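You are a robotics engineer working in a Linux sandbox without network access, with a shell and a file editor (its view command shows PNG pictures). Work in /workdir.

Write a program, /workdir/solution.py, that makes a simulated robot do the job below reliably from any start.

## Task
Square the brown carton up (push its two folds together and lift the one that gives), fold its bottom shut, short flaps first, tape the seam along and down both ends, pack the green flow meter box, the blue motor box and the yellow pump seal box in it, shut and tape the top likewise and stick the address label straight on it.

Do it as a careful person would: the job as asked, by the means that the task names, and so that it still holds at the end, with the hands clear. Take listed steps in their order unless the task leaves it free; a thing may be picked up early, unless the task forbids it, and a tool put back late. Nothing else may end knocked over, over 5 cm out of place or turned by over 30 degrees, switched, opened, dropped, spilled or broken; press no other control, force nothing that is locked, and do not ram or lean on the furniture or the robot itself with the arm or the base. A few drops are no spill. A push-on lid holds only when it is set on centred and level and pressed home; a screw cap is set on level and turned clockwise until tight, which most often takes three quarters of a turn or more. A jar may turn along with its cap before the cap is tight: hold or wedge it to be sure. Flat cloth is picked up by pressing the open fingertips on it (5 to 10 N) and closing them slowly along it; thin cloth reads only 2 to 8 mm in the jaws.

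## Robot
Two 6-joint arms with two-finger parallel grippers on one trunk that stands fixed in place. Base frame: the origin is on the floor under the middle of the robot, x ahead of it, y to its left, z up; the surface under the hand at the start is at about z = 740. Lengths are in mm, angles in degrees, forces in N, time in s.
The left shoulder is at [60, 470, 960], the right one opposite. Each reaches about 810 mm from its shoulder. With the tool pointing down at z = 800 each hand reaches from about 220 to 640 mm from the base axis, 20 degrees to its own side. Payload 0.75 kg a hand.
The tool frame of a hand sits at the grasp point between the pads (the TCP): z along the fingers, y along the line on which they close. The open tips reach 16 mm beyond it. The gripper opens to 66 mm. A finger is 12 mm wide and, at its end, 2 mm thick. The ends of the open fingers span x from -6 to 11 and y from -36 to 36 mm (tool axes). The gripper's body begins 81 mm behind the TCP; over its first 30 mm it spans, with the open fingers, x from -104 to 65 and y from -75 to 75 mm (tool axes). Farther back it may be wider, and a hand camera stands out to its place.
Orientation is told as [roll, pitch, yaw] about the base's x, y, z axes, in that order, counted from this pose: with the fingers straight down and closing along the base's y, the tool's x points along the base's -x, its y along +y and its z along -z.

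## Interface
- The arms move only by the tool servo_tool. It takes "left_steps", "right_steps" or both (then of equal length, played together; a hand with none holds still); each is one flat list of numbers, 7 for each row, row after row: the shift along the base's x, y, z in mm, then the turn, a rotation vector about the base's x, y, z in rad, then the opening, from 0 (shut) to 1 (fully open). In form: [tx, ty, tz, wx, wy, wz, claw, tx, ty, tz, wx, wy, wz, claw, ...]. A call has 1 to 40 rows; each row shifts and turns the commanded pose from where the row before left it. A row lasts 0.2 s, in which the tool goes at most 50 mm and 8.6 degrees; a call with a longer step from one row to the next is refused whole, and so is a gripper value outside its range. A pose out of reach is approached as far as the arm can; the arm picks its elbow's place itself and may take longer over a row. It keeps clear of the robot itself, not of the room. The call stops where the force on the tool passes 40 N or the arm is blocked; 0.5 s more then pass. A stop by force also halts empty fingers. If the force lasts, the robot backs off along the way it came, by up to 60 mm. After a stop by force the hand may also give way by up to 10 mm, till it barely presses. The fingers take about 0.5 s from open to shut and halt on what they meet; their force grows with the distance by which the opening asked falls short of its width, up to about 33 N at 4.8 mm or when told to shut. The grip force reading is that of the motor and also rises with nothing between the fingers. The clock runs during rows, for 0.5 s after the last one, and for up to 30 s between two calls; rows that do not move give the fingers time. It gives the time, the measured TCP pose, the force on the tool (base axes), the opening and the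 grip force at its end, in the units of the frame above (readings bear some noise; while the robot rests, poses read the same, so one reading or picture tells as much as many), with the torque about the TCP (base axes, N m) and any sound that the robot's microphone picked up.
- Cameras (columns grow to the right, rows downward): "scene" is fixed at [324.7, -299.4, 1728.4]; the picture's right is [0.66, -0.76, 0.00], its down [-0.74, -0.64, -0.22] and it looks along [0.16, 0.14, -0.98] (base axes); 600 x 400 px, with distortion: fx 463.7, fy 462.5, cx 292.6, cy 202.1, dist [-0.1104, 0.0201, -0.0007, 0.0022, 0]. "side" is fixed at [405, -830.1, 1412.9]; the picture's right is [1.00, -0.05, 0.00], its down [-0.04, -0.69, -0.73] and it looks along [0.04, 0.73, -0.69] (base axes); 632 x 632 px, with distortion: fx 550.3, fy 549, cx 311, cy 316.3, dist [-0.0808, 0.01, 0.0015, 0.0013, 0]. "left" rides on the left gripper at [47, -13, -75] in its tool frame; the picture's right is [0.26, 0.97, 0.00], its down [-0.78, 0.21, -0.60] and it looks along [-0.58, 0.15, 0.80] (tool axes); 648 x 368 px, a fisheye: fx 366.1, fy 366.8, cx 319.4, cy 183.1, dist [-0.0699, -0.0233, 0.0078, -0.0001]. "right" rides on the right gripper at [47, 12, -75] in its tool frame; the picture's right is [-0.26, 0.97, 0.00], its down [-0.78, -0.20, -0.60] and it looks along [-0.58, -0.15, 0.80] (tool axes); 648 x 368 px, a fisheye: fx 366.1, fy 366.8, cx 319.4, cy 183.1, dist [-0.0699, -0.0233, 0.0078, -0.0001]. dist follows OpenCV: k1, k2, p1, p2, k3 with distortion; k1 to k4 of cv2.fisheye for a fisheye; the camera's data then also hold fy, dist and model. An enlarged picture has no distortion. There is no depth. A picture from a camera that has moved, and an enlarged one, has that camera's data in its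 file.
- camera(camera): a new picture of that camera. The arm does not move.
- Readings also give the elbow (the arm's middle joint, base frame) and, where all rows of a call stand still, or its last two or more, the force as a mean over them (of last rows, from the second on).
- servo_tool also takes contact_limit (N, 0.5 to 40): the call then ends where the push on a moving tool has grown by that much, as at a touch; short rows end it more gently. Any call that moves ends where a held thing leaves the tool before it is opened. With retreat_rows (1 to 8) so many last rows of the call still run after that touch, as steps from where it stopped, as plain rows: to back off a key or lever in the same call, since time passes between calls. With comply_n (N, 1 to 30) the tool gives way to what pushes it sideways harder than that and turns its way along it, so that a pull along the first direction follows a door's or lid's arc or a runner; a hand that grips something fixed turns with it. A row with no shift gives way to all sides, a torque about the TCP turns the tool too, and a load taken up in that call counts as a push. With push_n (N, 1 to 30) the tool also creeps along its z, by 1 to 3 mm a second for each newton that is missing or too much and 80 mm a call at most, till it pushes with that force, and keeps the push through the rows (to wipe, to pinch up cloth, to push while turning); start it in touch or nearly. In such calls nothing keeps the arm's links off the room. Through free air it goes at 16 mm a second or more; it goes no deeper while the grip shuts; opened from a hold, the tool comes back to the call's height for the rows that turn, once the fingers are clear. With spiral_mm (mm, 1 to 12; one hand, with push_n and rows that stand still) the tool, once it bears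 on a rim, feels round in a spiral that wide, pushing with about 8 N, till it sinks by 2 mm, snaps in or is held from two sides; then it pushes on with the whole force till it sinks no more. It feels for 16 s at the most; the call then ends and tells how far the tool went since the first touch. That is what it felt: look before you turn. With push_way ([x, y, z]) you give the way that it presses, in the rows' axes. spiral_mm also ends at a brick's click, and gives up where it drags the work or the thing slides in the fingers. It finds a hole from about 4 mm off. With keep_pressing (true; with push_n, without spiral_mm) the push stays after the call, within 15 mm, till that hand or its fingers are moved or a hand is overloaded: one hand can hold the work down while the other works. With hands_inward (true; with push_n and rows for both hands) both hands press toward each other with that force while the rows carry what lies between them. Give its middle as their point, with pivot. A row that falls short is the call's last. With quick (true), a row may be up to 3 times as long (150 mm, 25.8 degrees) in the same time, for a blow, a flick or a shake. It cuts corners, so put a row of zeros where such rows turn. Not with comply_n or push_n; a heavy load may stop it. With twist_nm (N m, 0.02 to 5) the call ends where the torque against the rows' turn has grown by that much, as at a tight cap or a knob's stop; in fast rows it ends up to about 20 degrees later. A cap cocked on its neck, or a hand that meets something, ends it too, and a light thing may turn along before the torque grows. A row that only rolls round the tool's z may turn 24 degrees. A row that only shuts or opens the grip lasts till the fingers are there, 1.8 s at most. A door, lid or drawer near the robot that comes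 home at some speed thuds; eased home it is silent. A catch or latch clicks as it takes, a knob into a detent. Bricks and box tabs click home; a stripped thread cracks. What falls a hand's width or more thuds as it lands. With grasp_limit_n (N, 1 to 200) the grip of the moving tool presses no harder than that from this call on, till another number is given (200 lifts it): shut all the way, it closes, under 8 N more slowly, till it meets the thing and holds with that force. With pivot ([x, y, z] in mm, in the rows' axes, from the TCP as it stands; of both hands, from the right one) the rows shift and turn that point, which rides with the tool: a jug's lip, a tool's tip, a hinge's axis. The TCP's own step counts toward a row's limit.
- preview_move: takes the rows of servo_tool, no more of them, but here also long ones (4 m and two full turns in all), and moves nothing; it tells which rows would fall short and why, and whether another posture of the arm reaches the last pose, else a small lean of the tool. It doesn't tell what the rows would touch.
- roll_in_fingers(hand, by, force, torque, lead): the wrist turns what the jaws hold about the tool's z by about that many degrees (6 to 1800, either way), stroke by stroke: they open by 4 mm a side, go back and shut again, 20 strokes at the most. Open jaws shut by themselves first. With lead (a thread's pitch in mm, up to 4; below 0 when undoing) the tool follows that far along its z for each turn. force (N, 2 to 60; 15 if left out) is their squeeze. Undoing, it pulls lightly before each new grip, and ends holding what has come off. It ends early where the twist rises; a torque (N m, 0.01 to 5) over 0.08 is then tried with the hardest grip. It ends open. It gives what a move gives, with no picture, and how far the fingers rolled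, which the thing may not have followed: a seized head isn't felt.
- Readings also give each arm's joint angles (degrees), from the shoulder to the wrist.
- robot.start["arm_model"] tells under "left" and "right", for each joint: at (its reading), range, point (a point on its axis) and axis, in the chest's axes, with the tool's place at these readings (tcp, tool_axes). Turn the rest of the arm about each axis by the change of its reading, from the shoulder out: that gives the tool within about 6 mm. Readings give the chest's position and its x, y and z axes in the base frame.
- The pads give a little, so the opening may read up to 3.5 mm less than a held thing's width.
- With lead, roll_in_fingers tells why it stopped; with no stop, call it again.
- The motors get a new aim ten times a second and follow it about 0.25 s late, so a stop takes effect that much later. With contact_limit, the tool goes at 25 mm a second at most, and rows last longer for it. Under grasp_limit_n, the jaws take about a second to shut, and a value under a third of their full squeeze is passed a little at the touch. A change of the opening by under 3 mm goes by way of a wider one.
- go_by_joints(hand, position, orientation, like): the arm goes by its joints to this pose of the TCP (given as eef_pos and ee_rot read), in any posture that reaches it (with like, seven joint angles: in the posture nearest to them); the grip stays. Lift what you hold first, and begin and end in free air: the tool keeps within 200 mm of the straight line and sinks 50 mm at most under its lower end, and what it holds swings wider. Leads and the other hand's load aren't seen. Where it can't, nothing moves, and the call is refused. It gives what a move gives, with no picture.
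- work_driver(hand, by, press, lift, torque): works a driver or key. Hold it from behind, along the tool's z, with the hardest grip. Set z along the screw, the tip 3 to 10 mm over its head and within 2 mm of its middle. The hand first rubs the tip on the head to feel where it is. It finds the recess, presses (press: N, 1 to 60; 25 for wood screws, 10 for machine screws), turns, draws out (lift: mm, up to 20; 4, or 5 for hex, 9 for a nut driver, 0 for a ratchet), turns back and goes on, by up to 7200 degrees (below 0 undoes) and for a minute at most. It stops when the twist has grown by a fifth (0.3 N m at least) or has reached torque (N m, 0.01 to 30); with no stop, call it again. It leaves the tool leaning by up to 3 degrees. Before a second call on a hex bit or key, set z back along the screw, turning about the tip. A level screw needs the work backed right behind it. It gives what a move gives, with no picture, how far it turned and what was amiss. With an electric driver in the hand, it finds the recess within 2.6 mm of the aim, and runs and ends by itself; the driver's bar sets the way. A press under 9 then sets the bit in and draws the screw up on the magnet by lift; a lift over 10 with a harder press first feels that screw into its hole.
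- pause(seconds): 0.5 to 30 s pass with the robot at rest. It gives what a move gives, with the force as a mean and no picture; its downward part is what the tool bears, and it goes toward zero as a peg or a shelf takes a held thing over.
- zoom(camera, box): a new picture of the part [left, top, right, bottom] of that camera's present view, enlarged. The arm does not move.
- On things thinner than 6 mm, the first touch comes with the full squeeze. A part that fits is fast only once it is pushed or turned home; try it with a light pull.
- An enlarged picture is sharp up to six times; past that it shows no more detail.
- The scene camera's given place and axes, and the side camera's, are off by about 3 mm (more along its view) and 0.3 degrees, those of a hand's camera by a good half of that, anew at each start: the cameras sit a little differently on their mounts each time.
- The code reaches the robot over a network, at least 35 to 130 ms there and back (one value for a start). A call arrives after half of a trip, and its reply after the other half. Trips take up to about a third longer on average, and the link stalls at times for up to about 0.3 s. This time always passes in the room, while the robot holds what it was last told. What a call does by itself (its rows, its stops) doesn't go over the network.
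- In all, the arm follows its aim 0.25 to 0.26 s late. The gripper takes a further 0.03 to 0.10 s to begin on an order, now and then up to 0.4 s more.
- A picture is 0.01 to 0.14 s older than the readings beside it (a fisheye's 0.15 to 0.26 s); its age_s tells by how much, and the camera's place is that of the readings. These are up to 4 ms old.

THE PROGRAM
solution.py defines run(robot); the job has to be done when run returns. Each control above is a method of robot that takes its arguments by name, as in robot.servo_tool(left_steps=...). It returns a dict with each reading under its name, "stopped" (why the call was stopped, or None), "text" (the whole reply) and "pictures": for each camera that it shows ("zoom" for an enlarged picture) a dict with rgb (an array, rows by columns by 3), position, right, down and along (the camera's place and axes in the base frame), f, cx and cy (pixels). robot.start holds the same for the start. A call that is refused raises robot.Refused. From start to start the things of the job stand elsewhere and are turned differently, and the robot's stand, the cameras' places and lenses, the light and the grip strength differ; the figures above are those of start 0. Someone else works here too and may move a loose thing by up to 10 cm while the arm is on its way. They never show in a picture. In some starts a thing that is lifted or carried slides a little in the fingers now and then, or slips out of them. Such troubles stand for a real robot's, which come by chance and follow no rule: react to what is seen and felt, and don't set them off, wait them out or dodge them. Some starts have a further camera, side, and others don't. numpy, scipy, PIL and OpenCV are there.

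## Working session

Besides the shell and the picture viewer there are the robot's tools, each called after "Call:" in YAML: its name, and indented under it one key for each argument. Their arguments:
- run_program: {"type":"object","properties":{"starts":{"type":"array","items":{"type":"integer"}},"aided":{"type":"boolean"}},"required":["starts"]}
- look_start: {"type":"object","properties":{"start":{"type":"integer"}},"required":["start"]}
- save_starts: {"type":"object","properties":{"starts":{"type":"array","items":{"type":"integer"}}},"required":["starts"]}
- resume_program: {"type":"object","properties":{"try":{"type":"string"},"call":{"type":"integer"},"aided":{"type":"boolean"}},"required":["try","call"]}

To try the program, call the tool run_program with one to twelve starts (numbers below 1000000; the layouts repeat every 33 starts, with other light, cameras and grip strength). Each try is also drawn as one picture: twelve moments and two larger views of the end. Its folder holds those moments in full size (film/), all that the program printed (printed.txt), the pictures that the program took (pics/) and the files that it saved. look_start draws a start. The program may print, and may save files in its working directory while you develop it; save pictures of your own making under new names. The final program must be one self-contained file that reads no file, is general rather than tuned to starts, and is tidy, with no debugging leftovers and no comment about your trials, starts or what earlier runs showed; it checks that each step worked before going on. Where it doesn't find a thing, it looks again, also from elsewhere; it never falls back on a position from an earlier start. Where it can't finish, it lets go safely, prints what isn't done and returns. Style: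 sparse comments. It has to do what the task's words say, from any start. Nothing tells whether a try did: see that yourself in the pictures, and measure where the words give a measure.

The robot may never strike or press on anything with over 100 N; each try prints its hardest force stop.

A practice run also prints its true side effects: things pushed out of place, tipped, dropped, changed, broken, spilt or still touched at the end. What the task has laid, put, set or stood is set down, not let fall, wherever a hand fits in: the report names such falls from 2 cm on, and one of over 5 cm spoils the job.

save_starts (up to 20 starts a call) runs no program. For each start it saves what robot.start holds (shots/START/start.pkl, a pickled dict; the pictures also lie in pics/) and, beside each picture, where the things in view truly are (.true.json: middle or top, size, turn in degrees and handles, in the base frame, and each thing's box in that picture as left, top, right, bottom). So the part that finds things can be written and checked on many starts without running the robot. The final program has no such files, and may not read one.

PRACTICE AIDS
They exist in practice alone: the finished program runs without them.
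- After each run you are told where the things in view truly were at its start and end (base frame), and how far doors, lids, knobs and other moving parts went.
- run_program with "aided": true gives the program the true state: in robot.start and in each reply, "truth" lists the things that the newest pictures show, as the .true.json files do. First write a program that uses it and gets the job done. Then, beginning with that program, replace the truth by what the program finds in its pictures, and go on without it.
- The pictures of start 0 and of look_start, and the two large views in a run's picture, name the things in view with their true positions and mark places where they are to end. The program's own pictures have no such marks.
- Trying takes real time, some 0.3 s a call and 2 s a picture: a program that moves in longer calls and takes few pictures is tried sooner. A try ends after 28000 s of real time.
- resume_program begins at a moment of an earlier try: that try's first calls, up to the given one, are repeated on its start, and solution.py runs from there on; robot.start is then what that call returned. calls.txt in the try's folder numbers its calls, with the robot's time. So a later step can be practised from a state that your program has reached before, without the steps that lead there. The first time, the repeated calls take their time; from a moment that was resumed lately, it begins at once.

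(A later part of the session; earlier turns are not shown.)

```bash
cd /workdir && cat src/g_flat.py src/j_job.py
```

```text
# ---------------------------------------------------------------- squaring the carton up

MIDDLE = Pose((SHORT, 0, 0))     # of the flat carton, from the middle of the wall that it lies on
NEARER = -25                     # where along the folds the fingers touch
SEAM = -30                       # the seam's heading while the carton is worked on


def lying_block(base, angle=0, margin=0, height=None):
    run, rise = 2 * SHORT * cos(angle), 2 * SHORT * sin(angle) + 2 * CARD
    return Block(base @ Pose((run / 2, 0, rise / 2)),
                 (2 * (LONG + CARD + margin) + abs(run), 2 * (LONG_HINGE + FLAP + margin), height or rise))


def left_fold(base, gap=0, up=0, force=NONE):
    """The edge of the shut fingertips against the lower layer."""
    return tips(base(-LONG - 1.5 - gap, NEARER, 1.3 + up), down(base.yaw, 40, 90), 0, force)


def right_fold(base, angle, gap=0, up=0, force=NONE):
    """The corner of the shut fingertips between the layers."""
    point = base(LONG + 2 * SHORT * cos(angle) + 5.4 + gap, NEARER, 2 * SHORT * sin(angle) + 0.9 + up)
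    return tips(point, down(base.yaw + 180, 26), 0, force)


def cradle(base, angle, gap=0, up=0, push=0, press=0):
    """One open finger lies on the upper wall, the other hooks behind the rising fold."""
    height = 2 * SHORT * sin(angle) - 11
    along = 2 * SHORT * cos(angle) - 4
    if angle > 60:
        along = max(along, ((height - CARD) * cos(angle) + CARD) / sin(angle))
    R = down(base.yaw + 180, 16, -90)
    return tips(base(LONG + along + gap, NEARER, height + up) + R[:, 1] * JAW / 2, R, JAW, -base.u * push - Z * press)


def flap_pinch(pose, angle, out=0, pitch=6):
    """At the bottom flap of the lying carton's upper wall."""
    hinge = pose(SHORT * cos(angle), SHORT * sin(angle) + CARD / 2, LONG_HINGE + 45 + out)
    return Pose(hinge, turn(pose.u, -pitch) @ pose.R @ down(180))


class Opener(Packer):
    def see_lying(self, *angles, arms=()):
        guesses = [(*self.base.p[:2], self.base.yaw, angle) for angle in angles]

        def finder(views):
            found = best_fit(views, lying_model, guesses, (20, 20, 6, 12 if max(angles) > FLAT else 0.5))
            if found.share > 0.6 and found.length > 350:
                return found.x
            return find_flat(views) if min(angles) <= FLAT else None

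        x, y, yaw, self.angle = self.search(finder, self.base.p, "the carton")
        self.base = level(x, y, TABLE, yaw)
        self.things["carton"] = lying_block(self.base, self.angle)

    def fixtures(self):
        return self.obstacles("carton", *BOXES)

    def flat_room(self, base):
        block = lying_block(base, height=150)
        return min(block.gap(thing.points()) for thing in self.fixtures()[2:])

    def unease(self, base):
        """How badly the flat carton lies for being opened."""
        blocks = self.fixtures()
        gaps = [self.flat_room(base), self.fits(self.left, left_fold(base, -14).pose, blocks, 0),
                self.fits(self.left, left_fold(base, 14).pose, blocks, 0),
                self.fits(self.right, right_fold(base, FLAT, 12).pose, blocks, 0),
                self.fits(self.right, cradle(base, 16, 25).pose, blocks),
                self.fits(self.right, flap_pinch(lying(base, 90), 90), blocks, 0)]
        away = norm((base.p[:2] - (420, -150)) * (1, 0.5)) + 3 * abs(base.yaw + 90)
        return away + 10 * sum(max(0, 14 - gap) for gap in gaps)

    def work_block(self, work=None):
        return Block((work or self.work) @ Pose((0, 0, 92)), (2 * LONG + 15, 2 * SHORT + 90, 184))

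    def work_zone(self, work):
        return Block(work @ Pose((15, 5, 0)), (330, 260, 300))

    def crowding(self, work):
        """How badly the standing carton would be placed here."""
        blocks, hands = self.fixtures(), squeeze(work + Z * TOP, 184, 2 * PIVOT, gap=25)
        gaps = [self.work_zone(work).gap(block.points()) + 14 for block in blocks[2:]]
        gaps += [self.fits(arm, hands[arm.hand].pose, blocks, hands[arm.hand].width) for arm in self.both]
        return norm(work.p[:2] - (400, -120)) + 5 * sum(max(0, 14 - gap) for gap in gaps)

    def choose_places(self):
        places = [level(x, y, TABLE, yaw) for x in range(390, 451, 15) for y in range(-210, 11, 15)
                  for yaw in (-100, -90, -80)]
        self.opening_place = min(places, key=self.unease)
        if self.unease(self.base) < self.unease(self.opening_place) + 35:
            self.opening_place = self.base
        self.work = min((level(x, y, TABLE, SEAM) for x in (385, 400, 415) for y in (-130, -120, -105)),
                        key=self.crowding)

    def drag_path(self):
        """Poses of the flat carton on its way to where it is opened: shifted, turned, shifted."""
        start, end = self.base @ MIDDLE, self.opening_place @ MIDDLE
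        need = min(10, self.flat_room(self.base) - 1, self.flat_room(self.opening_place) - 1)
        paths = [[start, end]] + [[start, level(x, y, TABLE, start.yaw), level(x, y, TABLE, end.yaw), end]
                                  for x in range(340, 461, 30) for y in range(-300, -89, 30)]

        def steps(path):
            poses = path[:1]
            for a, b in zip(path, path[1:]):
                n = int(max(norm(b.p - a.p) / 25, abs(wrap(b.yaw - a.yaw)) / 8)) + 1
                poses += [a.toward(b, t) for t in np.arange(1, n + 1) / n]
            return [pose @ MIDDLE.inverse() for pose in poses]

        def cost(path):
            length = sum(norm(b.p - a.p) for a, b in zip(path, path[1:]))
            return length + 20 * max(0, need - min(map(self.flat_room, steps(path))))

        return steps(min(paths, key=cost))

    def zones(self):
        place = self.opening_place
        return [lying_block(base, 0, 18, 300) for base in self.drag_path()] + [
            Block(place @ Pose((-LONG - 80, NEARER, 0)), (160, 100, 300)), self.work_zone(self.work),
            Block(place, (300, 310, 300))]

    def drag(self):
        """Two hands turn and shift the flat carton. Where the left does not reach it, the right shifts it alone."""
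        def on(arm, spot, width):
            return self.pressing(arm, [base(*spot, 10) for base in path], width, "carton")

        was, path = self.base, self.drag_path()
        ways = dict(left=max((on(self.left, (-75, v), 0) for v in (0, 50, -50, 100)), key=len),
                    right=on(self.right, (205, 0), 0))
        if min(map(len, ways.values())) < min(3, len(path)):
            shift = (self.opening_place @ MIDDLE).p - (was @ MIDDLE).p
            path = [was + shift * t for t in np.linspace(0, 1, 9)]
            path = list(itertools.takewhile(lambda base: self.flat_room(base) > min(5, self.flat_room(was) - 1), path))
            ways = dict(right=on(self.right, (SHORT, 0), JAW))
        count = min(map(len, ways.values()))
        if count < 2:
            raise Trouble("no hand can shift the flat carton")
        self.travel(**{hand: Aim(way[0].pose + Z * 40, way[0].width) for hand, way in ways.items()})
        self.see_lying(FLAT)
        if norm(self.base.p - was.p) < 15:
            self.slide({hand: way[:count] for hand, way in ways.items()}, 7)
            self.base = path[count - 1]

    def line_up(self):
        for _ in range(6):
            self.choose_places()
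            self.clear_space(self.zones())
            if self.opening_place is self.base:
                return
            self.drag()
            self.see_lying(FLAT)
            self.rest()
        if self.unease(self.base) > 250:
            raise Trouble("the flat carton does not come to where it can be opened")

    def pop(self, rise, force):
        """Pushes the two folds together and lifts the right one. False if the carton does not open."""
        left, right = self.both
        for _ in range(3):
            was = self.base
            self.travel(left_fold(was, 12, 35), right_fold(was, FLAT, 10, 30))
            self.see_lying(FLAT)
            if norm(self.base.p - was.p) < 15:
                break
        base = self.base
        self.glide(left_fold(base, 9, 12), right_fold(base, FLAT, 7, 5), within=2.5)
        self.move(left_fold(base, 9, 0, -Z * 4), right_fold(base, 0, 7, 1.7, -Z * 4), speed=40)
        rise += right.pose.p[2] - right.goal.p[2]
        aim = right_fold(base, FLAT, 6, rise)
        for _ in range(5):
            self.fly(right, aim, speed=40)
            if abs(right.pose.p[2] - aim.pose.p[2]) < 1:
                break
        self.go(left, left_fold(base, 9, 0, -Z))
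        base = base + base.u * (6 + (right.pose.p - aim.pose.p) @ base.u)

        def both(angle, push):
            line = unit(right_fold(base, angle).pose.p - left_fold(base).pose.p)
            return dict(left=left_fold(base, 0, 0, line * push - Z * 5), right=right_fold(base, angle, 0, rise, -line * push))

        self.go(left, [left_fold(base, 0, 0, base.u * 3 - Z), both(FLAT, 5)["left"]], speed=30)
        self.move(**series([both(FLAT, 6), both(FLAT + 1, 10), both(FLAT + 2, force)]), speed=30)
        span = norm(right.tip - left.tip)
        self.move(**series([both(angle, force) for angle in (7, 12, 20, 30)]), speed=50)
        gives = norm(right.tip - left.tip) < span - 6
        self.move(**series([both(*step) for step in ((42, 10), (55, 8), (42, 5), (30, 3)) * gives + ((20, 2),)]), speed=80)
        self.move(left_fold(base, 0, 0, -Z * 4), [right_fold(base, 12, 8), right_fold(base, 12, 22, 8)], speed=80)
        self.fly(right, right_fold(base, 14, 22, 75))
        self.base = base
        self.see_lying(FLAT, 18)
        return self.angle > 9

    def overbend(self):
        """Leans the walls over as far as they go and holds them there, so that they spring back to square."""
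        base, angle = self.base, self.angle
        steps = [a for a in (40, 60, 75, 88) if a > angle + 8]
        self.send(self.right, cradle(base, angle, 14, 50))
        if angle < 70:
            self.go(self.left, left_fold(base, 0, 0, base.u * 2 - Z * 5))
        self.fly(self.right, cradle(base, angle, 14, 8), within=3)
        self.go(self.right, [cradle(base, angle, 10), cradle(base, angle, 0, 0, 2, 2)], speed=50)
        for a in steps:
            self.go(self.right, cradle(base, a, 0, 0, 3, np.interp(a, (40, 88), (2, 9))), speed=60)
        if angle < 70:
            away = left_fold(base, 40, 60)
            self.fly(self.left, [away, Aim(away.pose - base.u * 80 + Z * 100)])
        for a in (100, 115, 128, 136):
            self.go(self.right, cradle(base, a, 0, 0, 4, 12), speed=50)
        self.wait(12)
        self.go(self.right, [cradle(base, a, 0, 0, 0, f) for a, f in ((120, 8), (105, 6), (92, 3))], speed=70)
        self.fly(self.right, [cradle(base, 84, 4), cradle(base, 84, 10, 60)], speed=70)
        self.angle = 86
        self.things["carton"] = lying_block(base, self.angle)
        self.rest()
        self.see_lying(86, 60, 20)

    def square_up(self):
        for rise, force in ((0, 15), (-1.5, 19), (1.5, 19), (0, 21)):
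            if self.angle > 9 or self.pop(rise, force):
                break
            self.glide(left_fold(self.base, 20, 60))
        else:
            raise Trouble("the flat carton does not open")
        for _ in range(3):
            self.overbend()
            if self.angle > 83:
                return
        if self.angle < 78:
            raise Trouble("the carton does not stay square")

    def stand_up(self):
        """Takes the lying carton by a bottom flap and stands it on its open top flaps."""
        arm, start = self.right, lying(self.base, self.angle)
        pinch = flap_pinch(start, self.angle)
        self.send(arm, Aim(flap_pinch(start, self.angle, 62, 18) + Z * 6, 40))
        self.fly(arm, Aim(flap_pinch(start, self.angle, 58, 16)), within=3)
        self.go(arm, Aim(pinch), speed=80)
        if not 0.5 < self.grip(arm, 0) < 7:
            raise Trouble("the right hand missed the carton's flap")
        grasp = start.inverse() @ flap_pinch(start, self.angle, 0, 0)
        end = self.work @ level(0, 0, LONG_HINGE + FLAP, 180)
        corners, swing = carton().reshape(-1, 3), wrap(end.yaw - start.yaw + 90) - 90
        aims = []
        for pitch, share in ((0, 0), (15, 0.02), (30, 0.06), (50, 0.14), (70, 0.24), (90, 0.4), (90, 0.7), (90, 1)):
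            R = turn(Z, swing * share) @ self.base.R @ turn(X, 90 - pitch)
            x, y, _ = start.p + (end.p - start.p) * min(1, share * 1.5)
            aims.append(Aim(Pose((x, y, TABLE + 28 - (corners @ R[2]).min()), R) @ grasp))
        self.fly(arm, aims, speed=110)
        self.go(arm, Aim(end @ grasp, None, -Z * 2), speed=50)
        self.grip(arm, 30)
        self.fly(arm, [Aim(end @ grasp + Z * 5), Aim(end @ grasp + Z * 85)], speed=100)
        self.stand(self.work + Z * (LONG_HINGE + FLAP), (0, 0, 0, 0))

# ---------------------------------------------------------------- the job

class Job(Taper):
    def __init__(self, robot):
        super().__init__(robot)
        self.held, self.carton, self.shear, self.gun_home = {}, None, 0.0, None

    def lay_label(self, pose):
        self.label = pose
        self.things["label"] = Block(pose, (*LABEL, 4))
        self.things["feeder"] = Block(pose @ Pose((33, 0, -37.5)), (120, 122, 75))

    def survey(self):
        self.things["unknown"] = Block(Pose((500, 0, TABLE + 40)), (600, 2000, 80))
        self.rest()
        flat = self.search(lambda views: find_flat(self.steepest(views)), vec(430, -200, TABLE), "the carton")
        views = self.look()
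        boxes = {colour: box for colour in BOXES for box in [find_box(self.steepest(views), colour)] if box}
        middle = (level(flat[0], flat[1], TABLE, flat[2]) @ MIDDLE).p
        tours = {arm: self.outlooks(arm, middle + Y * (70 - 30 * arm.side), 7) for arm in self.both}
        for stops in zip(*tours.values()):
            self.sweep({arm: self.route(arm, q) for arm, q in zip(tours, stops)})
            self.wait(0.5)
            views += [self.view(hand) for hand in HANDS]
        self.rest()
        now = self.search(lambda some: find_flat(self.steepest(some)), middle, "the carton")
        again = self.steepest(self.look())
        if norm(now[:2] - flat[:2]) > 8 or not all(find_box(again, c, box, False) for c, box in boxes.items()):
            raise Trouble("something has moved")
        found = self.calibrate(views, flat, boxes)
        if not found:
            raise Trouble("the cameras' pictures do not agree")
        self.base, self.angle = level(*found.x[:2], TABLE, found.x[2]), FLAT
        self.see_lying(FLAT)
        self.lay_gun(self.search(find_gun, vec(440, -580, TABLE), "the tape gun"))
        self.lay_label(self.search(find_label, vec(540, 130, FEEDER_TOP), "the label"))
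        views = self.look()
        for colour in BOXES:
            self.see_box(colour, views)
        del self.things["unknown"]

    def pack_all(self):
        self.settle()
        for _ in range(3):
            if max(self.flaps[::2]) > -18:
                self.splay()
                self.settle()
        for colour in SLOTS:
            self.pack(colour)

    def recover(self):
        """Takes the hands back from wherever they stopped, and sets down what they hold."""
        for arm in self.both:
            name = self.held.get(arm, ("",))[0]
            if name == "carton" and arm.width > 0.5:
                self.go(arm, Aim(arm.pose - Z * 25, None, -Z * 2), speed=40)
            if name == "carton" or name and name != "label" and arm.width < 8:
                self.release(arm, 40)
                if name == "gun":
                    self.lay_gun(level(*arm.pose.p[:2], TABLE + 29, 0))
        for arm in self.both:
            if arm.pose.p[2] < self.skyline() + 40 and np.abs(arm.joints - REST).max() > 4:
                back = arm.lean(arm.pose @ Pose(-Z * 30) + Z * 15)
                self.fly(arm, [Aim(back), Aim(arm.lean(back + Z * 80))], speed=80)
        for arm, (name, _) in list(self.held.items()):
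            if name == "gun":
                self.rest(self.left)
                self.put_gun()
            elif name in BOXES:
                self.put(arm, self.origin, JAW)
        self.rest()

    def attempt(self, step):
        """Runs the step, and again after a trouble. Gives the last trouble, or None."""
        for _ in range(5):
            try:
                return step()
            except (Trouble, self.robot.Refused) as error:
                trouble = error
            for _ in range(2):
                try:
                    self.recover()
                    break
                except (Trouble, self.robot.Refused):
                    pass
        return trouble

    def steps(self):
        return [("finding the things", self.survey), ("squaring the carton", self.square_up),
                ("standing it up", self.stand_up), ("shutting the bottom", self.shut), ("taping the bottom", self.tape),
                ("putting the tape gun down", self.return_gun), ("turning the carton over", self.turn_over),
                ("packing", self.pack_all), ("shutting the top", self.shut), ("taping the top", self.tape),
                ("putting the tape gun back", self.return_gun), ("sticking the label on", self.stick_label)]


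def run(robot):
    job = Job(robot)
    steps = job.steps()
    for i, (_, step) in enumerate(steps):
        trouble = job.attempt(step)
        if trouble:
            print("Stopped because %s. Not done: %s." % (trouble, ", ".join(name for name, _ in steps[i:])))
            return
```

```bash
cd /workdir && cat src/h_flaps.py src/i_tape.py
```

```text
# ---------------------------------------------------------------- the flaps

LONG_RESTS = (-28, 0, 30, 52, 90)
PIVOT = 23.0     # the carton is turned over about a line this far below the middle of its walls


def short_flap(box, side, angle, force=0, gap=0, up=0):
    """Shut fingertips on the near (side -1) or far (side 1) short flap."""
    inward, reach = -box.u * side, np.interp(angle, (0, 90, 140), (64, 56, 38))
    lean = np.interp(angle, (0, 60, 110), (-5, 5, 15)) if side > 0 else np.interp(angle, (90, 120), (25, 15))
    normal = Z * sin(angle) - inward * cos(angle)
    point = box(LONG * side, 12 * side, SHORT_HINGE + up) + (inward * sin(angle) + Z * cos(angle)) * reach
    return tips(point + normal * (CARD + 2 + gap), turn(np.cross(inward, Z), lean) @ down(box.yaw + 90 * side, 14), 0,
                -normal * force)


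def over_shorts(box, up, force=0):
    return tips(box(0, -23, SHORT_HINGE + up), down(box.yaw + 79, 8), JAW, -Z * force)


def flap_edge(box, side, angle, push=0, press=0, up=0, back=0):
    """The slanted side of level fingers on the edge of the left (side 1) or right (side -1) long flap."""
    R = down(box.yaw + (-56 if side > 0 else 116), np.interp(angle, (0, 45, 62), (98, 88, 78)))
    point = box(-36 * side, (SHORT + back - FLAP * sin(angle)) * side, LONG_HINGE + FLAP * cos(angle) + CARD * sin(angle) + up)
    return tips(point + R @ (-14, 0, 25), R, 0, -box.v * side * push - Z * press)


def long_flap(box, side, angle, push=0, press=0, gap=0, up=0, along=28):
    """Shut fingertips on the face of a long flap."""
    normal = box.v * side * cos(angle) + Z * sin(angle)
    point = box(-along * side, (SHORT - 62 * sin(angle)) * side, LONG_HINGE + 62 * cos(angle) + up) + normal * (CARD + 4 + gap)
    R = down(box.yaw - 56, 47) if side > 0 else down(box.yaw + 95, 36)
    return tips(point, R, 0, -box.v * side * push - Z * press)


def on_longs(where, box, *step, **place):
    return dict(left=where(box, 1, *step, **place), right=where(box, -1, *step, **place))


def over_seam(box, up=0, width=None, force=0, aside=0):
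    """A fingertip on either long flap."""
    return tips(box(-45, aside - 4, LONG_HINGE + CARD + 4 + up), down(box.yaw - 27, 42), width, -Z * force)


def beside_seam(box, up=0, force=0, aside=0):
    return tips(box(5, 52 + aside, LONG_HINGE + CARD + 4 + up), down(box.yaw - 66, 50), 20, -Z * force)


def inside_flap(box, side, angle, push=0, press=0, gap=0, up=0):
    """Shut fingers against the inner side of a long flap's edge."""
    R = down(box.yaw - 48, 42 + angle / 5) if side > 0 else down(box.yaw + 85, 30 + angle / 10)
    point = box(0, (SHORT + FLAP * sin(angle) - 13 - gap) * side, LONG_HINGE + FLAP * cos(angle) + up)
    return tips(point + R[:, 2] * 20, R, 0, box.v * side * push - Z * press)


def squeeze(box, angle, up, force=0, gap=0):
    """Both hands on the long walls: the left's shut tips are a pivot, the right's open ones turn the carton."""
    roll, middle = turn(box.v, 25 - angle), box(0, 0, up - PIVOT)
    R = turn(roll @ box.u, -25 * cos(angle)) @ roll @ axes(box.v, box.u)
    return dict(left=tips(middle + box.v * (SHORT + CARD + 4 + gap), down(box.yaw - 60, 50), 0, -box.v * force),
                right=tips(middle - box.v * (SHORT + CARD + 2 + gap), R, JAW, box.v * force))


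class Folder(Opener):
    @property
    def upright(self):
        return self.carton.p[2] < TABLE + 2 * LONG_HINGE

    def stand(self, pose, flaps):
        self.carton, self.flaps = pose, tuple(flaps)
        points = pose.local(pose.world(carton(0, flaps, (None,) * 4).reshape(-1, 3)))
        low, high = np.r_[points.min(0)[:2], TABLE - pose.p[2]], points.max(0)
        body = Block(pose @ Pose(Z * (low[2] + LONG_HINGE) / 2), (2 * END, 2 * (SHORT + CARD), LONG_HINGE - low[2]))
        self.things["carton"] = Cluster(pose @ Pose((low + high) / 2), high - low, panels(pose, flaps, True)[1::2] + [body])

    def fit_carton(self, views, upright):
        """The best fit of the standing carton: where and as it was, else with other flaps, else in another place."""
        lower, height = ((90,) * 4, TABLE + TOP) if upright else ((0,) * 4, TABLE + LONG_HINGE + FLAP)

        def model(x):
            return [(level(x[0], x[1], height, x[2]).world(carton(x[3], x[4:], lower)), "brown")]

        def best(*guesses):
            fits = [fit(views, model, guess, (20, 20, 8, 2, 4, 4, 4, 4), (40, 28, 18, 12, 7, 4, 4)) for guess in guesses]
            return max([found._replace(share=found.share + 0.03)] * bool(found) + fits, key=lambda f: f.share)

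        found = None
        found = best((*self.carton.p[:2], self.carton.yaw, self.shear, *self.flaps))
        if found.share < 0.6:
            found = best(*[(*place, self.shear, *self.flaps) for place in brown_places(views, height + 40, self.carton.yaw)])
        for flaps, angles in (([4, 6], LONG_RESTS), ([4], LONG_RESTS), ([6], LONG_RESTS), ([5], (0, 80)), ([7], (0, 80))):
            if found.share < 0.82:
                found = best(*[np.where(np.isin(range(8), flaps), angle, found.x) for angle in angles])
        return found, level(*found.x[:2], height, wrap(found.x[2] - SEAM, 180) + SEAM)

    def see_carton(self, either=False):
        """Looks at the standing carton; either allows that it is the other way up."""
        def finder(views):
            fits = [self.fit_carton(views, upright) for upright in (self.upright, not self.upright)[:1 + either]]
            found, pose = max(fits, key=lambda f: f[0].share)
            return (found.x, pose) if found.share > 0.66 and found.length > 300 else None

        x, pose = self.search(finder, self.carton.p, "the carton")
        self.shear = x[3]
        self.stand(pose, np.roll(x[4:], 2 * (abs(wrap(pose.yaw - x[2])) > 90)))

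    def approach(self, **aims):
        """Takes the hands to the carton, and makes sure that it is still there."""
        self.travel(**aims)
        found, pose = self.fit_carton(self.look(), self.upright)
        if found.length > 200 and (found.share < 0.5 or norm(pose.p - self.carton.p) > 14):
            raise Trouble("the carton has moved")

    def settle(self):
        """Looks at the carton with the hands at rest, and takes it to the work place if it has strayed."""
        for _ in range(3):
            self.rest()
            self.see_carton()
            box, up = self.carton, 2 * PIVOT * self.upright
            goal = Pose((*self.work.p[:2], box.p[2]), self.work.R)
            if norm(box.p - goal.p) < 22 and abs(box.yaw - goal.yaw) < 9:
                return
            self.approach(**squeeze(box, 184, up + 40, gap=60))
            self.glide(**squeeze(box, 184, up, gap=14), within=3)
            self.move(**series([squeeze(box, 184, up), squeeze(box, 184, up, 11)]), speed=40)
            lift = 4 if self.upright else 18
            self.move(**series([squeeze(box.toward(goal, t), 184, up + lift, 11) for t in np.linspace(0, 1, 4)]), speed=35)
            self.move(**series([squeeze(goal, 184, up - 2, 11), squeeze(goal, 184, up)]), speed=40)
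            self.glide(**series([squeeze(goal, 184, up, gap=15), squeeze(goal, 184, up + 30, gap=45)]), speed=80)
            self.stand(goal, self.flaps)
        raise Trouble("the carton does not stay at the work place")

    def fold_shorts(self):
        box, last = self.carton, 128 if self.upright else 140

        def both(angle, force=0, **place):
            return dict(left=short_flap(box, -1, angle, force, **place), right=short_flap(box, 1, angle, force, **place))

        self.approach(**both(0, gap=25, up=60))
        self.glide(**both(0, gap=18), within=3)
        for angle, force in ((0, 1.5), (15, 4), (35, 4.5), (60, 4.5), (90, 5), (115, 6), (last, 7)):
            self.move(**both(angle, force), speed=70)
        self.wait(6)
        self.move(**series([both(115, 2), both(90, gap=30)]), speed=100)
        self.glide(**both(90, gap=115))
        self.stand(box, (self.flaps[0], 80, self.flaps[2], 80))

    def crease_longs(self):
        """Bends the long flaps in by their edges, the first while the right hand holds the short ones down."""
        box, (left, right) = self.carton, self.both
        steps = ((0, 0, 1), (8, 2.5, 4), (18, 2.5, 4), (30, 2, 4), (42, 2, 4), (52, 1.5, 4.5), (62, 1, 4.5))
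        self.approach(left=flap_edge(box, 1, 0, up=50, back=30))
        self.send(right, over_shorts(box, 115))
        self.glide(flap_edge(box, 1, 0, up=15), over_shorts(box, 40), within=3)
        self.go(right, over_shorts(box, -1, 3), speed=60)
        for step in steps[:5]:
            self.go(left, flap_edge(box, 1, *step), speed=60)
        self.fly(right, [Aim(over_shorts(box, 115).pose - box.v * 10), Aim(over_shorts(box, 130).pose - box.v * 80)])
        for step in steps[5:]:
            self.go(left, flap_edge(box, 1, *step), speed=60)
        self.fly(right, [flap_edge(box, -1, 0, up=50, back=20), flap_edge(box, -1, 0, up=15)], within=3)
        for step in steps:
            self.go(right, flap_edge(box, -1, *step), speed=60)
        self.wait(2)
        self.glide(**series([on_longs(flap_edge, box, 38, up=5), on_longs(flap_edge, box, 28, up=22, back=10),
                             on_longs(long_flap, box, 30, gap=35, up=25)]), speed=100)
        self.stand(box, (32, 86, 32, 86))

    def press_longs(self):
        box = self.carton
        self.glide(**on_longs(long_flap, box, 32, gap=15), within=3)
        for step in ((32, 1, 1), (44, 1.5, 2), (56, 2, 4), (68, 1.5, 6), (80, 1, 6.5), (90, 0, 7.5)):
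            self.move(**on_longs(long_flap, box, *step), speed=60)
        self.wait(3)
        self.glide(**series([on_longs(long_flap, box, 65), on_longs(long_flap, box, 45, gap=25),
                             on_longs(long_flap, box, 30, gap=45, up=20)]), speed=90)
        self.stand(box, (52, 86, 52, 86))

    def shut(self):
        """Folds the short flaps, then the long ones, from whatever state they are in."""
        for _ in range(7):
            self.settle()
            longs, shorts = self.flaps[::2], self.flaps[1::2]
            if min(longs) > 42:
                return
            if min(longs) < -14:
                self.unsplay()
            elif min(shorts) < 50 and max(longs) < 16:
                self.fold_shorts()
            elif min(longs) < 20:
                self.crease_longs()
                self.press_longs()
            else:
                self.approach(**on_longs(long_flap, self.carton, 30, gap=45, up=25))
                self.press_longs()
        raise Trouble("the flaps do not stay folded")

    def turn_over(self):
        self.see_carton(either=True)
        if not self.upright:
            self.settle()
            self.roll_over()
            self.rest()
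            self.see_carton(either=True)
        if not self.upright:
            raise Trouble("the carton did not turn over")

    def roll_over(self):
        box, drop = self.carton, FLAP - CARD - 2 * PIVOT
        self.approach(**squeeze(box, 0, 40, gap=60))
        self.glide(**squeeze(box, 0, 0, gap=14), within=3)
        self.move(**series([squeeze(box, 0, 0), squeeze(box, 0, 0, 12)]), speed=40)
        for angle, up in ((0, 25), (10, 50), (45, 66), (90, 66), (135, 58), (170, 28), (184, -8), (184, -drop - 2)):
            self.move(**squeeze(box, angle, up, 12), speed=45, rate=33)
        self.move(**squeeze(box, 184, -drop))
        self.glide(**series([squeeze(box, 184, -drop, gap=15), squeeze(box, 184, 0, gap=45)]), speed=80)
        self.shear = -self.shear
        self.stand(box + Z * (CARD - FLAP), (0, 0, 0, 0))

    def splay(self):
        """Bends the long flaps outward, so that a hand fits between them."""
        box = self.carton

        def both(*step, **place):
            return on_longs(inside_flap, box, *step, **place)

        self.approach(**both(0, gap=10, up=55))
        self.glide(**both(0, gap=12), within=3)
        for step in ((0, 1, 0), (12, 4, 2), (28, 4, 3), (44, 3, 3), (52, 2.5, 3)):
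            self.move(**both(*step), speed=60)
        self.glide(**series([both(28, gap=10), both(20, gap=10, up=60)]), speed=100)
        self.stand(box, (-28, 0, -28, 0))

    def unsplay(self):
        box = self.carton

        def both(*step, **place):
            return on_longs(long_flap, box, *step, along=0, **place)

        start = min(self.flaps[0], self.flaps[2])
        self.approach(**both(start, gap=45, up=20))
        self.glide(**both(start, gap=18), within=3)
        for step in ((start, 1), (-10, 3), (10, 3.5, 1)):
            self.move(**both(*step), speed=60)
        self.glide(**series([both(-5, gap=15), both(-5, gap=40, up=40)]), speed=100)
        self.stand(box, (0, 0, 0, 0))

# ---------------------------------------------------------------- the tape and the label

GUN_GRASP = Pose((-40, -17, -5), down(0, 47, 180))      # the handle's tail bears against the hand
GUN_PARTS = {"roll": Block(Pose(ROLL), (106, 106, 58)), "handle": Block(Pose(HANDLE), (128, 28, 30)),
             "nose": Block(Pose((118, -34, 0)), (72, 60, 58))}


class Taper(Folder):
    def lay_gun(self, pose):
        self.gun = pose
        self.things.update({name: Block(pose @ part.pose, part.size) for name, part in GUN_PARTS.items()})

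    def hold_gun(self, grasp):
        self.held[self.right] = "gun", Block(grasp.inverse(), NONE)
        points = np.vstack([part.points() for part in GUN_PARTS.values()])
        self.right.take_up(grasp.local(points), 3.5, grasp.local(ROLLER))

    def gun_grasp(self):
        """At the handle, twisted a little where the wrist would be at its end; the jaws then turn the gun."""
        blocks = self.obstacles(*GUN_PARTS)[2:]
        for twist in (0, 4, -4, 8, -8, 12, -12, 16, -16):
            pose = self.gun @ Pose(GUN_GRASP.p, turn(Z, twist) @ GUN_GRASP.R)
            way = [self.right.ik(pose + Z * up) for up in (0, 45, 90)]
            if all(q is not None and self.right.slack(q) > 4 and q[3] * way[0][3] > 0 for q in way):
                return pose if clearance(pose.world(self.right.cloud(JAW)), blocks + [PLATFORM]) > 3 else None
        return None

    def find_gun(self):
        self.lay_gun(self.search(find_gun, self.gun.p, "the tape gun"))

    def slide_gun(self, place):
        """Takes the lying gun by its handle from above and slides it to the place."""
        arm, blocks = self.right, self.obstacles(*GUN_PARTS)
        poses = [self.gun.toward(place, t) for t in np.linspace(0, 1, 7)]
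        ways = [list(itertools.takewhile(lambda p: min(self.fits(arm, p + Z * up, blocks) for up in (0, 60)) > 3,
                                         [pose @ Pose((x, HANDLE[1], 2), down(head, tilt, roll)) for pose in poses]))
                for x in (-60, -100) for head, tilt in ((0, 5), (0, 25), (180, 15)) for roll in (0, 180)]
        way = max(ways, key=len)
        if len(way) < 2:
            raise Trouble("the right hand does not reach the tape gun")
        self.send(arm, Aim(way[0] + Z * 60, JAW))
        self.fly(arm, Aim(way[0] + Z * 40), within=3)
        self.go(arm, Aim(way[0]), speed=70)
        if self.grip(arm, 0) > 15:
            self.go(arm, [Aim(pose + Z * 2) for pose in way], speed=80)
        self.grip(arm, JAW)
        self.fly(arm, Aim(arm.goal + Z * 60))
        self.lay_gun(poses[len(way) - 1])
        self.rest(arm)
        self.find_gun()

    def take_gun(self):
        arm = self.right
        self.find_gun()
        for _ in range(5):
            was, pose = self.gun, self.gun_grasp()
            if pose is None:
                self.gun_home = self.gun_home or was
                self.slide_gun(level(*self.gun_home.p, np.clip(self.gun_home.yaw, -10, 15)))
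                continue
            self.send(arm, Aim(pose + Z * 90, JAW))
            self.find_gun()
            pose = self.gun_grasp()
            if pose is None or norm(self.gun.p - was.p) > 25 or norm(arm.pose.p - was.p) > 160:
                continue
            self.gun_home = self.gun_home or self.gun
            self.send(arm, Aim(pose + Z * 50), *GUN_PARTS)
            self.fly(arm, Aim(pose + Z * 40), within=2.5)
            self.go(arm, Aim(pose), speed=70)
            if 17 < self.grip(arm, 0) < 27:
                self.hold_gun(Pose(GUN_GRASP.p, turn(Y, -4) @ GUN_GRASP.R))
                for name in GUN_PARTS:
                    del self.things[name]
                self.fly(arm, [Aim(pose + Z * 8), Aim(pose + Z * 16), Aim(pose + Z * 90)], speed=80)
                return
            self.grip(arm, JAW)
            self.fly(arm, Aim(pose + Z * 90))
            self.rest(arm)
            self.find_gun()
        raise Trouble("the right hand does not get hold of the tape gun")

    def see_gun(self):
        """Finds from the left hand's picture how the gun sits in the right."""
        grasp = self.held[self.right][1].pose.inverse()

        def pose(x):
            return self.right.pose @ grasp.inverse() @ Pose(grasp.p) @ nudge(x) @ Pose(-grasp.p)

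        found = fit([self.view("left")], lambda x: gun_model(pose(x)), np.zeros(6), (7, 1, 3, 1.2, 6, 0.6),
                    (40, 28, 18, 12, 7, 4, 4))
        if found.share > 0.35 and found.length > 120:
            self.hold_gun(pose(found.x).inverse() @ self.right.pose)

    def put_gun(self):
        arm = self.right
        pose = self.gun_home @ self.held[arm][1].pose.inverse()
        self.send(arm, Aim(pose + Z * 60), speed=170)
        self.fly(arm, Aim(pose + Z * 25), within=4)
        self.go(arm, Aim(pose, None, -Z * 5), speed=40)
        self.release(arm, JAW)
        self.lay_gun(self.gun_home)
        self.fly(arm, Aim(pose + Z * 90), speed=100)

    def roller(self, u, w, lean, push=0, press=0, aside=0):
        """The roller's axis over the seam, w above the top, the handle leaning toward the near end."""
        box = self.carton
        R = box.R @ turn(Y, -lean) @ np.column_stack([-Z, X, -Y])
        gun = Pose(box(u, aside, TOP + w) - R @ ROLLER, R)
        return Aim(gun @ self.held[self.right][1].pose.inverse(), None, box.u * push - Z * press)

    def roll(self, start, end, force):
        """Rolls from one (u, w, lean) to another, harder while the tape is not heard to unroll. False if it never is."""
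        start, end = vec(*start), vec(*end)
        length, done, gain = norm((end - start)[:2]), 0, 1.0
        while True:
            self.heard = ""
            self.go(self.right, self.roller(*start + (end - start) * done / length, *vec(*force) * gain), speed=40)
            sticks = "rip" in self.heard
            if done >= length and (sticks or gain > 1.6):
                return sticks
            done = min(done + (24 if sticks or gain > 1.6 else 5), max(length, done + 2))
            gain += 0.22 * (not sticks and gain <= 1.6)

    def lay_strip(self):
        """One strip from the far end over the seam to the near end. False if it did not stick all along."""
        left, right, roller, far = self.left, self.right, self.roller, END + WHEEL
        self.send(right, roller(far + 35, 30, 13), speed=170)
        box = self.carton
        self.approach(left=over_seam(box, 75, JAW, aside=15))
        self.see_gun()
        self.glide(over_seam(box, 55, JAW), roller(far + 30, 20, 13), within=3)
        self.go(left, [over_seam(box, 40), over_seam(box, 15, JAW, 6), over_seam(box, 0, 50, 11)], speed=60)
        self.see_gun()
        self.fly(right, [roller(far + 30, -55, 13), roller(far + 18, -55, 13)], within=2.5)
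        stuck = [self.roll((far, -55, 13), (far, -7, 13), (-5, 0))]
        self.go(right, [roller(far, 2, 13, -4), roller(far - 4, 9, 14, -2, 3), roller(END, WHEEL, 14, -1, 6)], speed=30)
        stuck += [self.roll((93, WHEEL, 14), (45, WHEEL, 15), (-1, 8))]
        self.fly(left, [over_seam(box, 25), over_seam(box, 40, aside=110), beside_seam(box, 30, aside=40),
                        beside_seam(box, 15)])
        self.go(left, beside_seam(box, force=11), speed=60)
        stuck += [self.roll((25, WHEEL, 20), (-95, WHEEL, 40), (-1.5, 7))]
        self.go(right, [roller(-END - 4, WHEEL, 42, -2, 3), roller(-far - 8, 6, 46, -2, 1), roller(-far - 14, -8, 51, -1, 1),
                        roller(-far - 8, -16, 54, 0, 1)], speed=35)
        stuck += [self.roll((-far, -18, 55), (-far, -54, 55), (5.5, 1))]
        self.heard = ""
        for out in range(25, 170, 20):
            self.go(right, roller(-far - out, min(-48 + out * 0.6, 20), 45), speed=50)
            if "snap" in self.heard:
                break
        else:
            raise Trouble("the tape does not come off the gun")
        self.glide([beside_seam(box, 25), beside_seam(box, 60, aside=100)], [roller(-far - 70, 40, 40), roller(-far - 30, 90, 30)])
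        self.stand(box, (90, 90, 90, 90))
        return all(stuck)

    def taped(self):
        """Whether tape shows on both sides of the seam from end to end."""
        points = self.carton.world(grid(np.arange(-100, 101, 4), (-7, 7), TOP))
        shown = seen(self.steepest(self.look()), "tape", points)
        return np.isfinite(shown).mean() > 0.8 and (shown < 0.4).sum(0).max() <= 3

    def tape(self):
        if self.right not in self.held:
            self.shut()
            self.take_gun()
        for last in (False, False, True):
            stuck = self.lay_strip()
            self.rest(self.left)
            self.send(self.right, self.roller(0, 130, 20, aside=-200), speed=170)
            self.see_carton()
            if (stuck or last) and self.taped():
                return
        raise Trouble("the tape does not hold the flaps")

    def return_gun(self):
        for _ in range(4):
            if self.right in self.held:
                self.put_gun()
            self.rest()
            self.find_gun()
            if norm(self.gun.p - self.gun_home.p) < 22 and abs(wrap(self.gun.yaw - self.gun_home.yaw)) < 12:
                self.gun_home = None
                return
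            self.slide_gun(self.gun_home)
        raise Trouble("the tape gun does not get back to its place")

    def label_pinch(self, place, out=0, up=0, width=None, tilt=22):
        way = place.u * cos(tilt) - Z * sin(tilt)
        return tips(place(15 - LABEL[0] / 2 - out, 0, up), axes(way, Z), width)

    def stick_label(self):
        left, right = self.left, self.right
        self.see_carton()
        label = self.label
        self.send(left, self.label_pinch(label, 45, 4, 26))
        self.fly(left, self.label_pinch(label, 30, 4), within=2)
        self.go(left, self.label_pinch(label), speed=40)
        self.grip(left, 0)
        del self.things["label"]
        self.go(left, [self.label_pinch(label, 20, 6), self.label_pinch(label, 85, 25)], speed=40)
        self.fly(left, self.label_pinch(label, 85, 90))
        place = self.carton @ Pose((0, 38, TOP))
        self.send(left, self.label_pinch(place, 0, 70, tilt=30))
        self.look(left)
        self.fly(left, self.label_pinch(place, 0, 35, tilt=30), within=2)
        self.go(left, self.label_pinch(place, 0, 6, tilt=30), speed=40)
        self.look(left)
```

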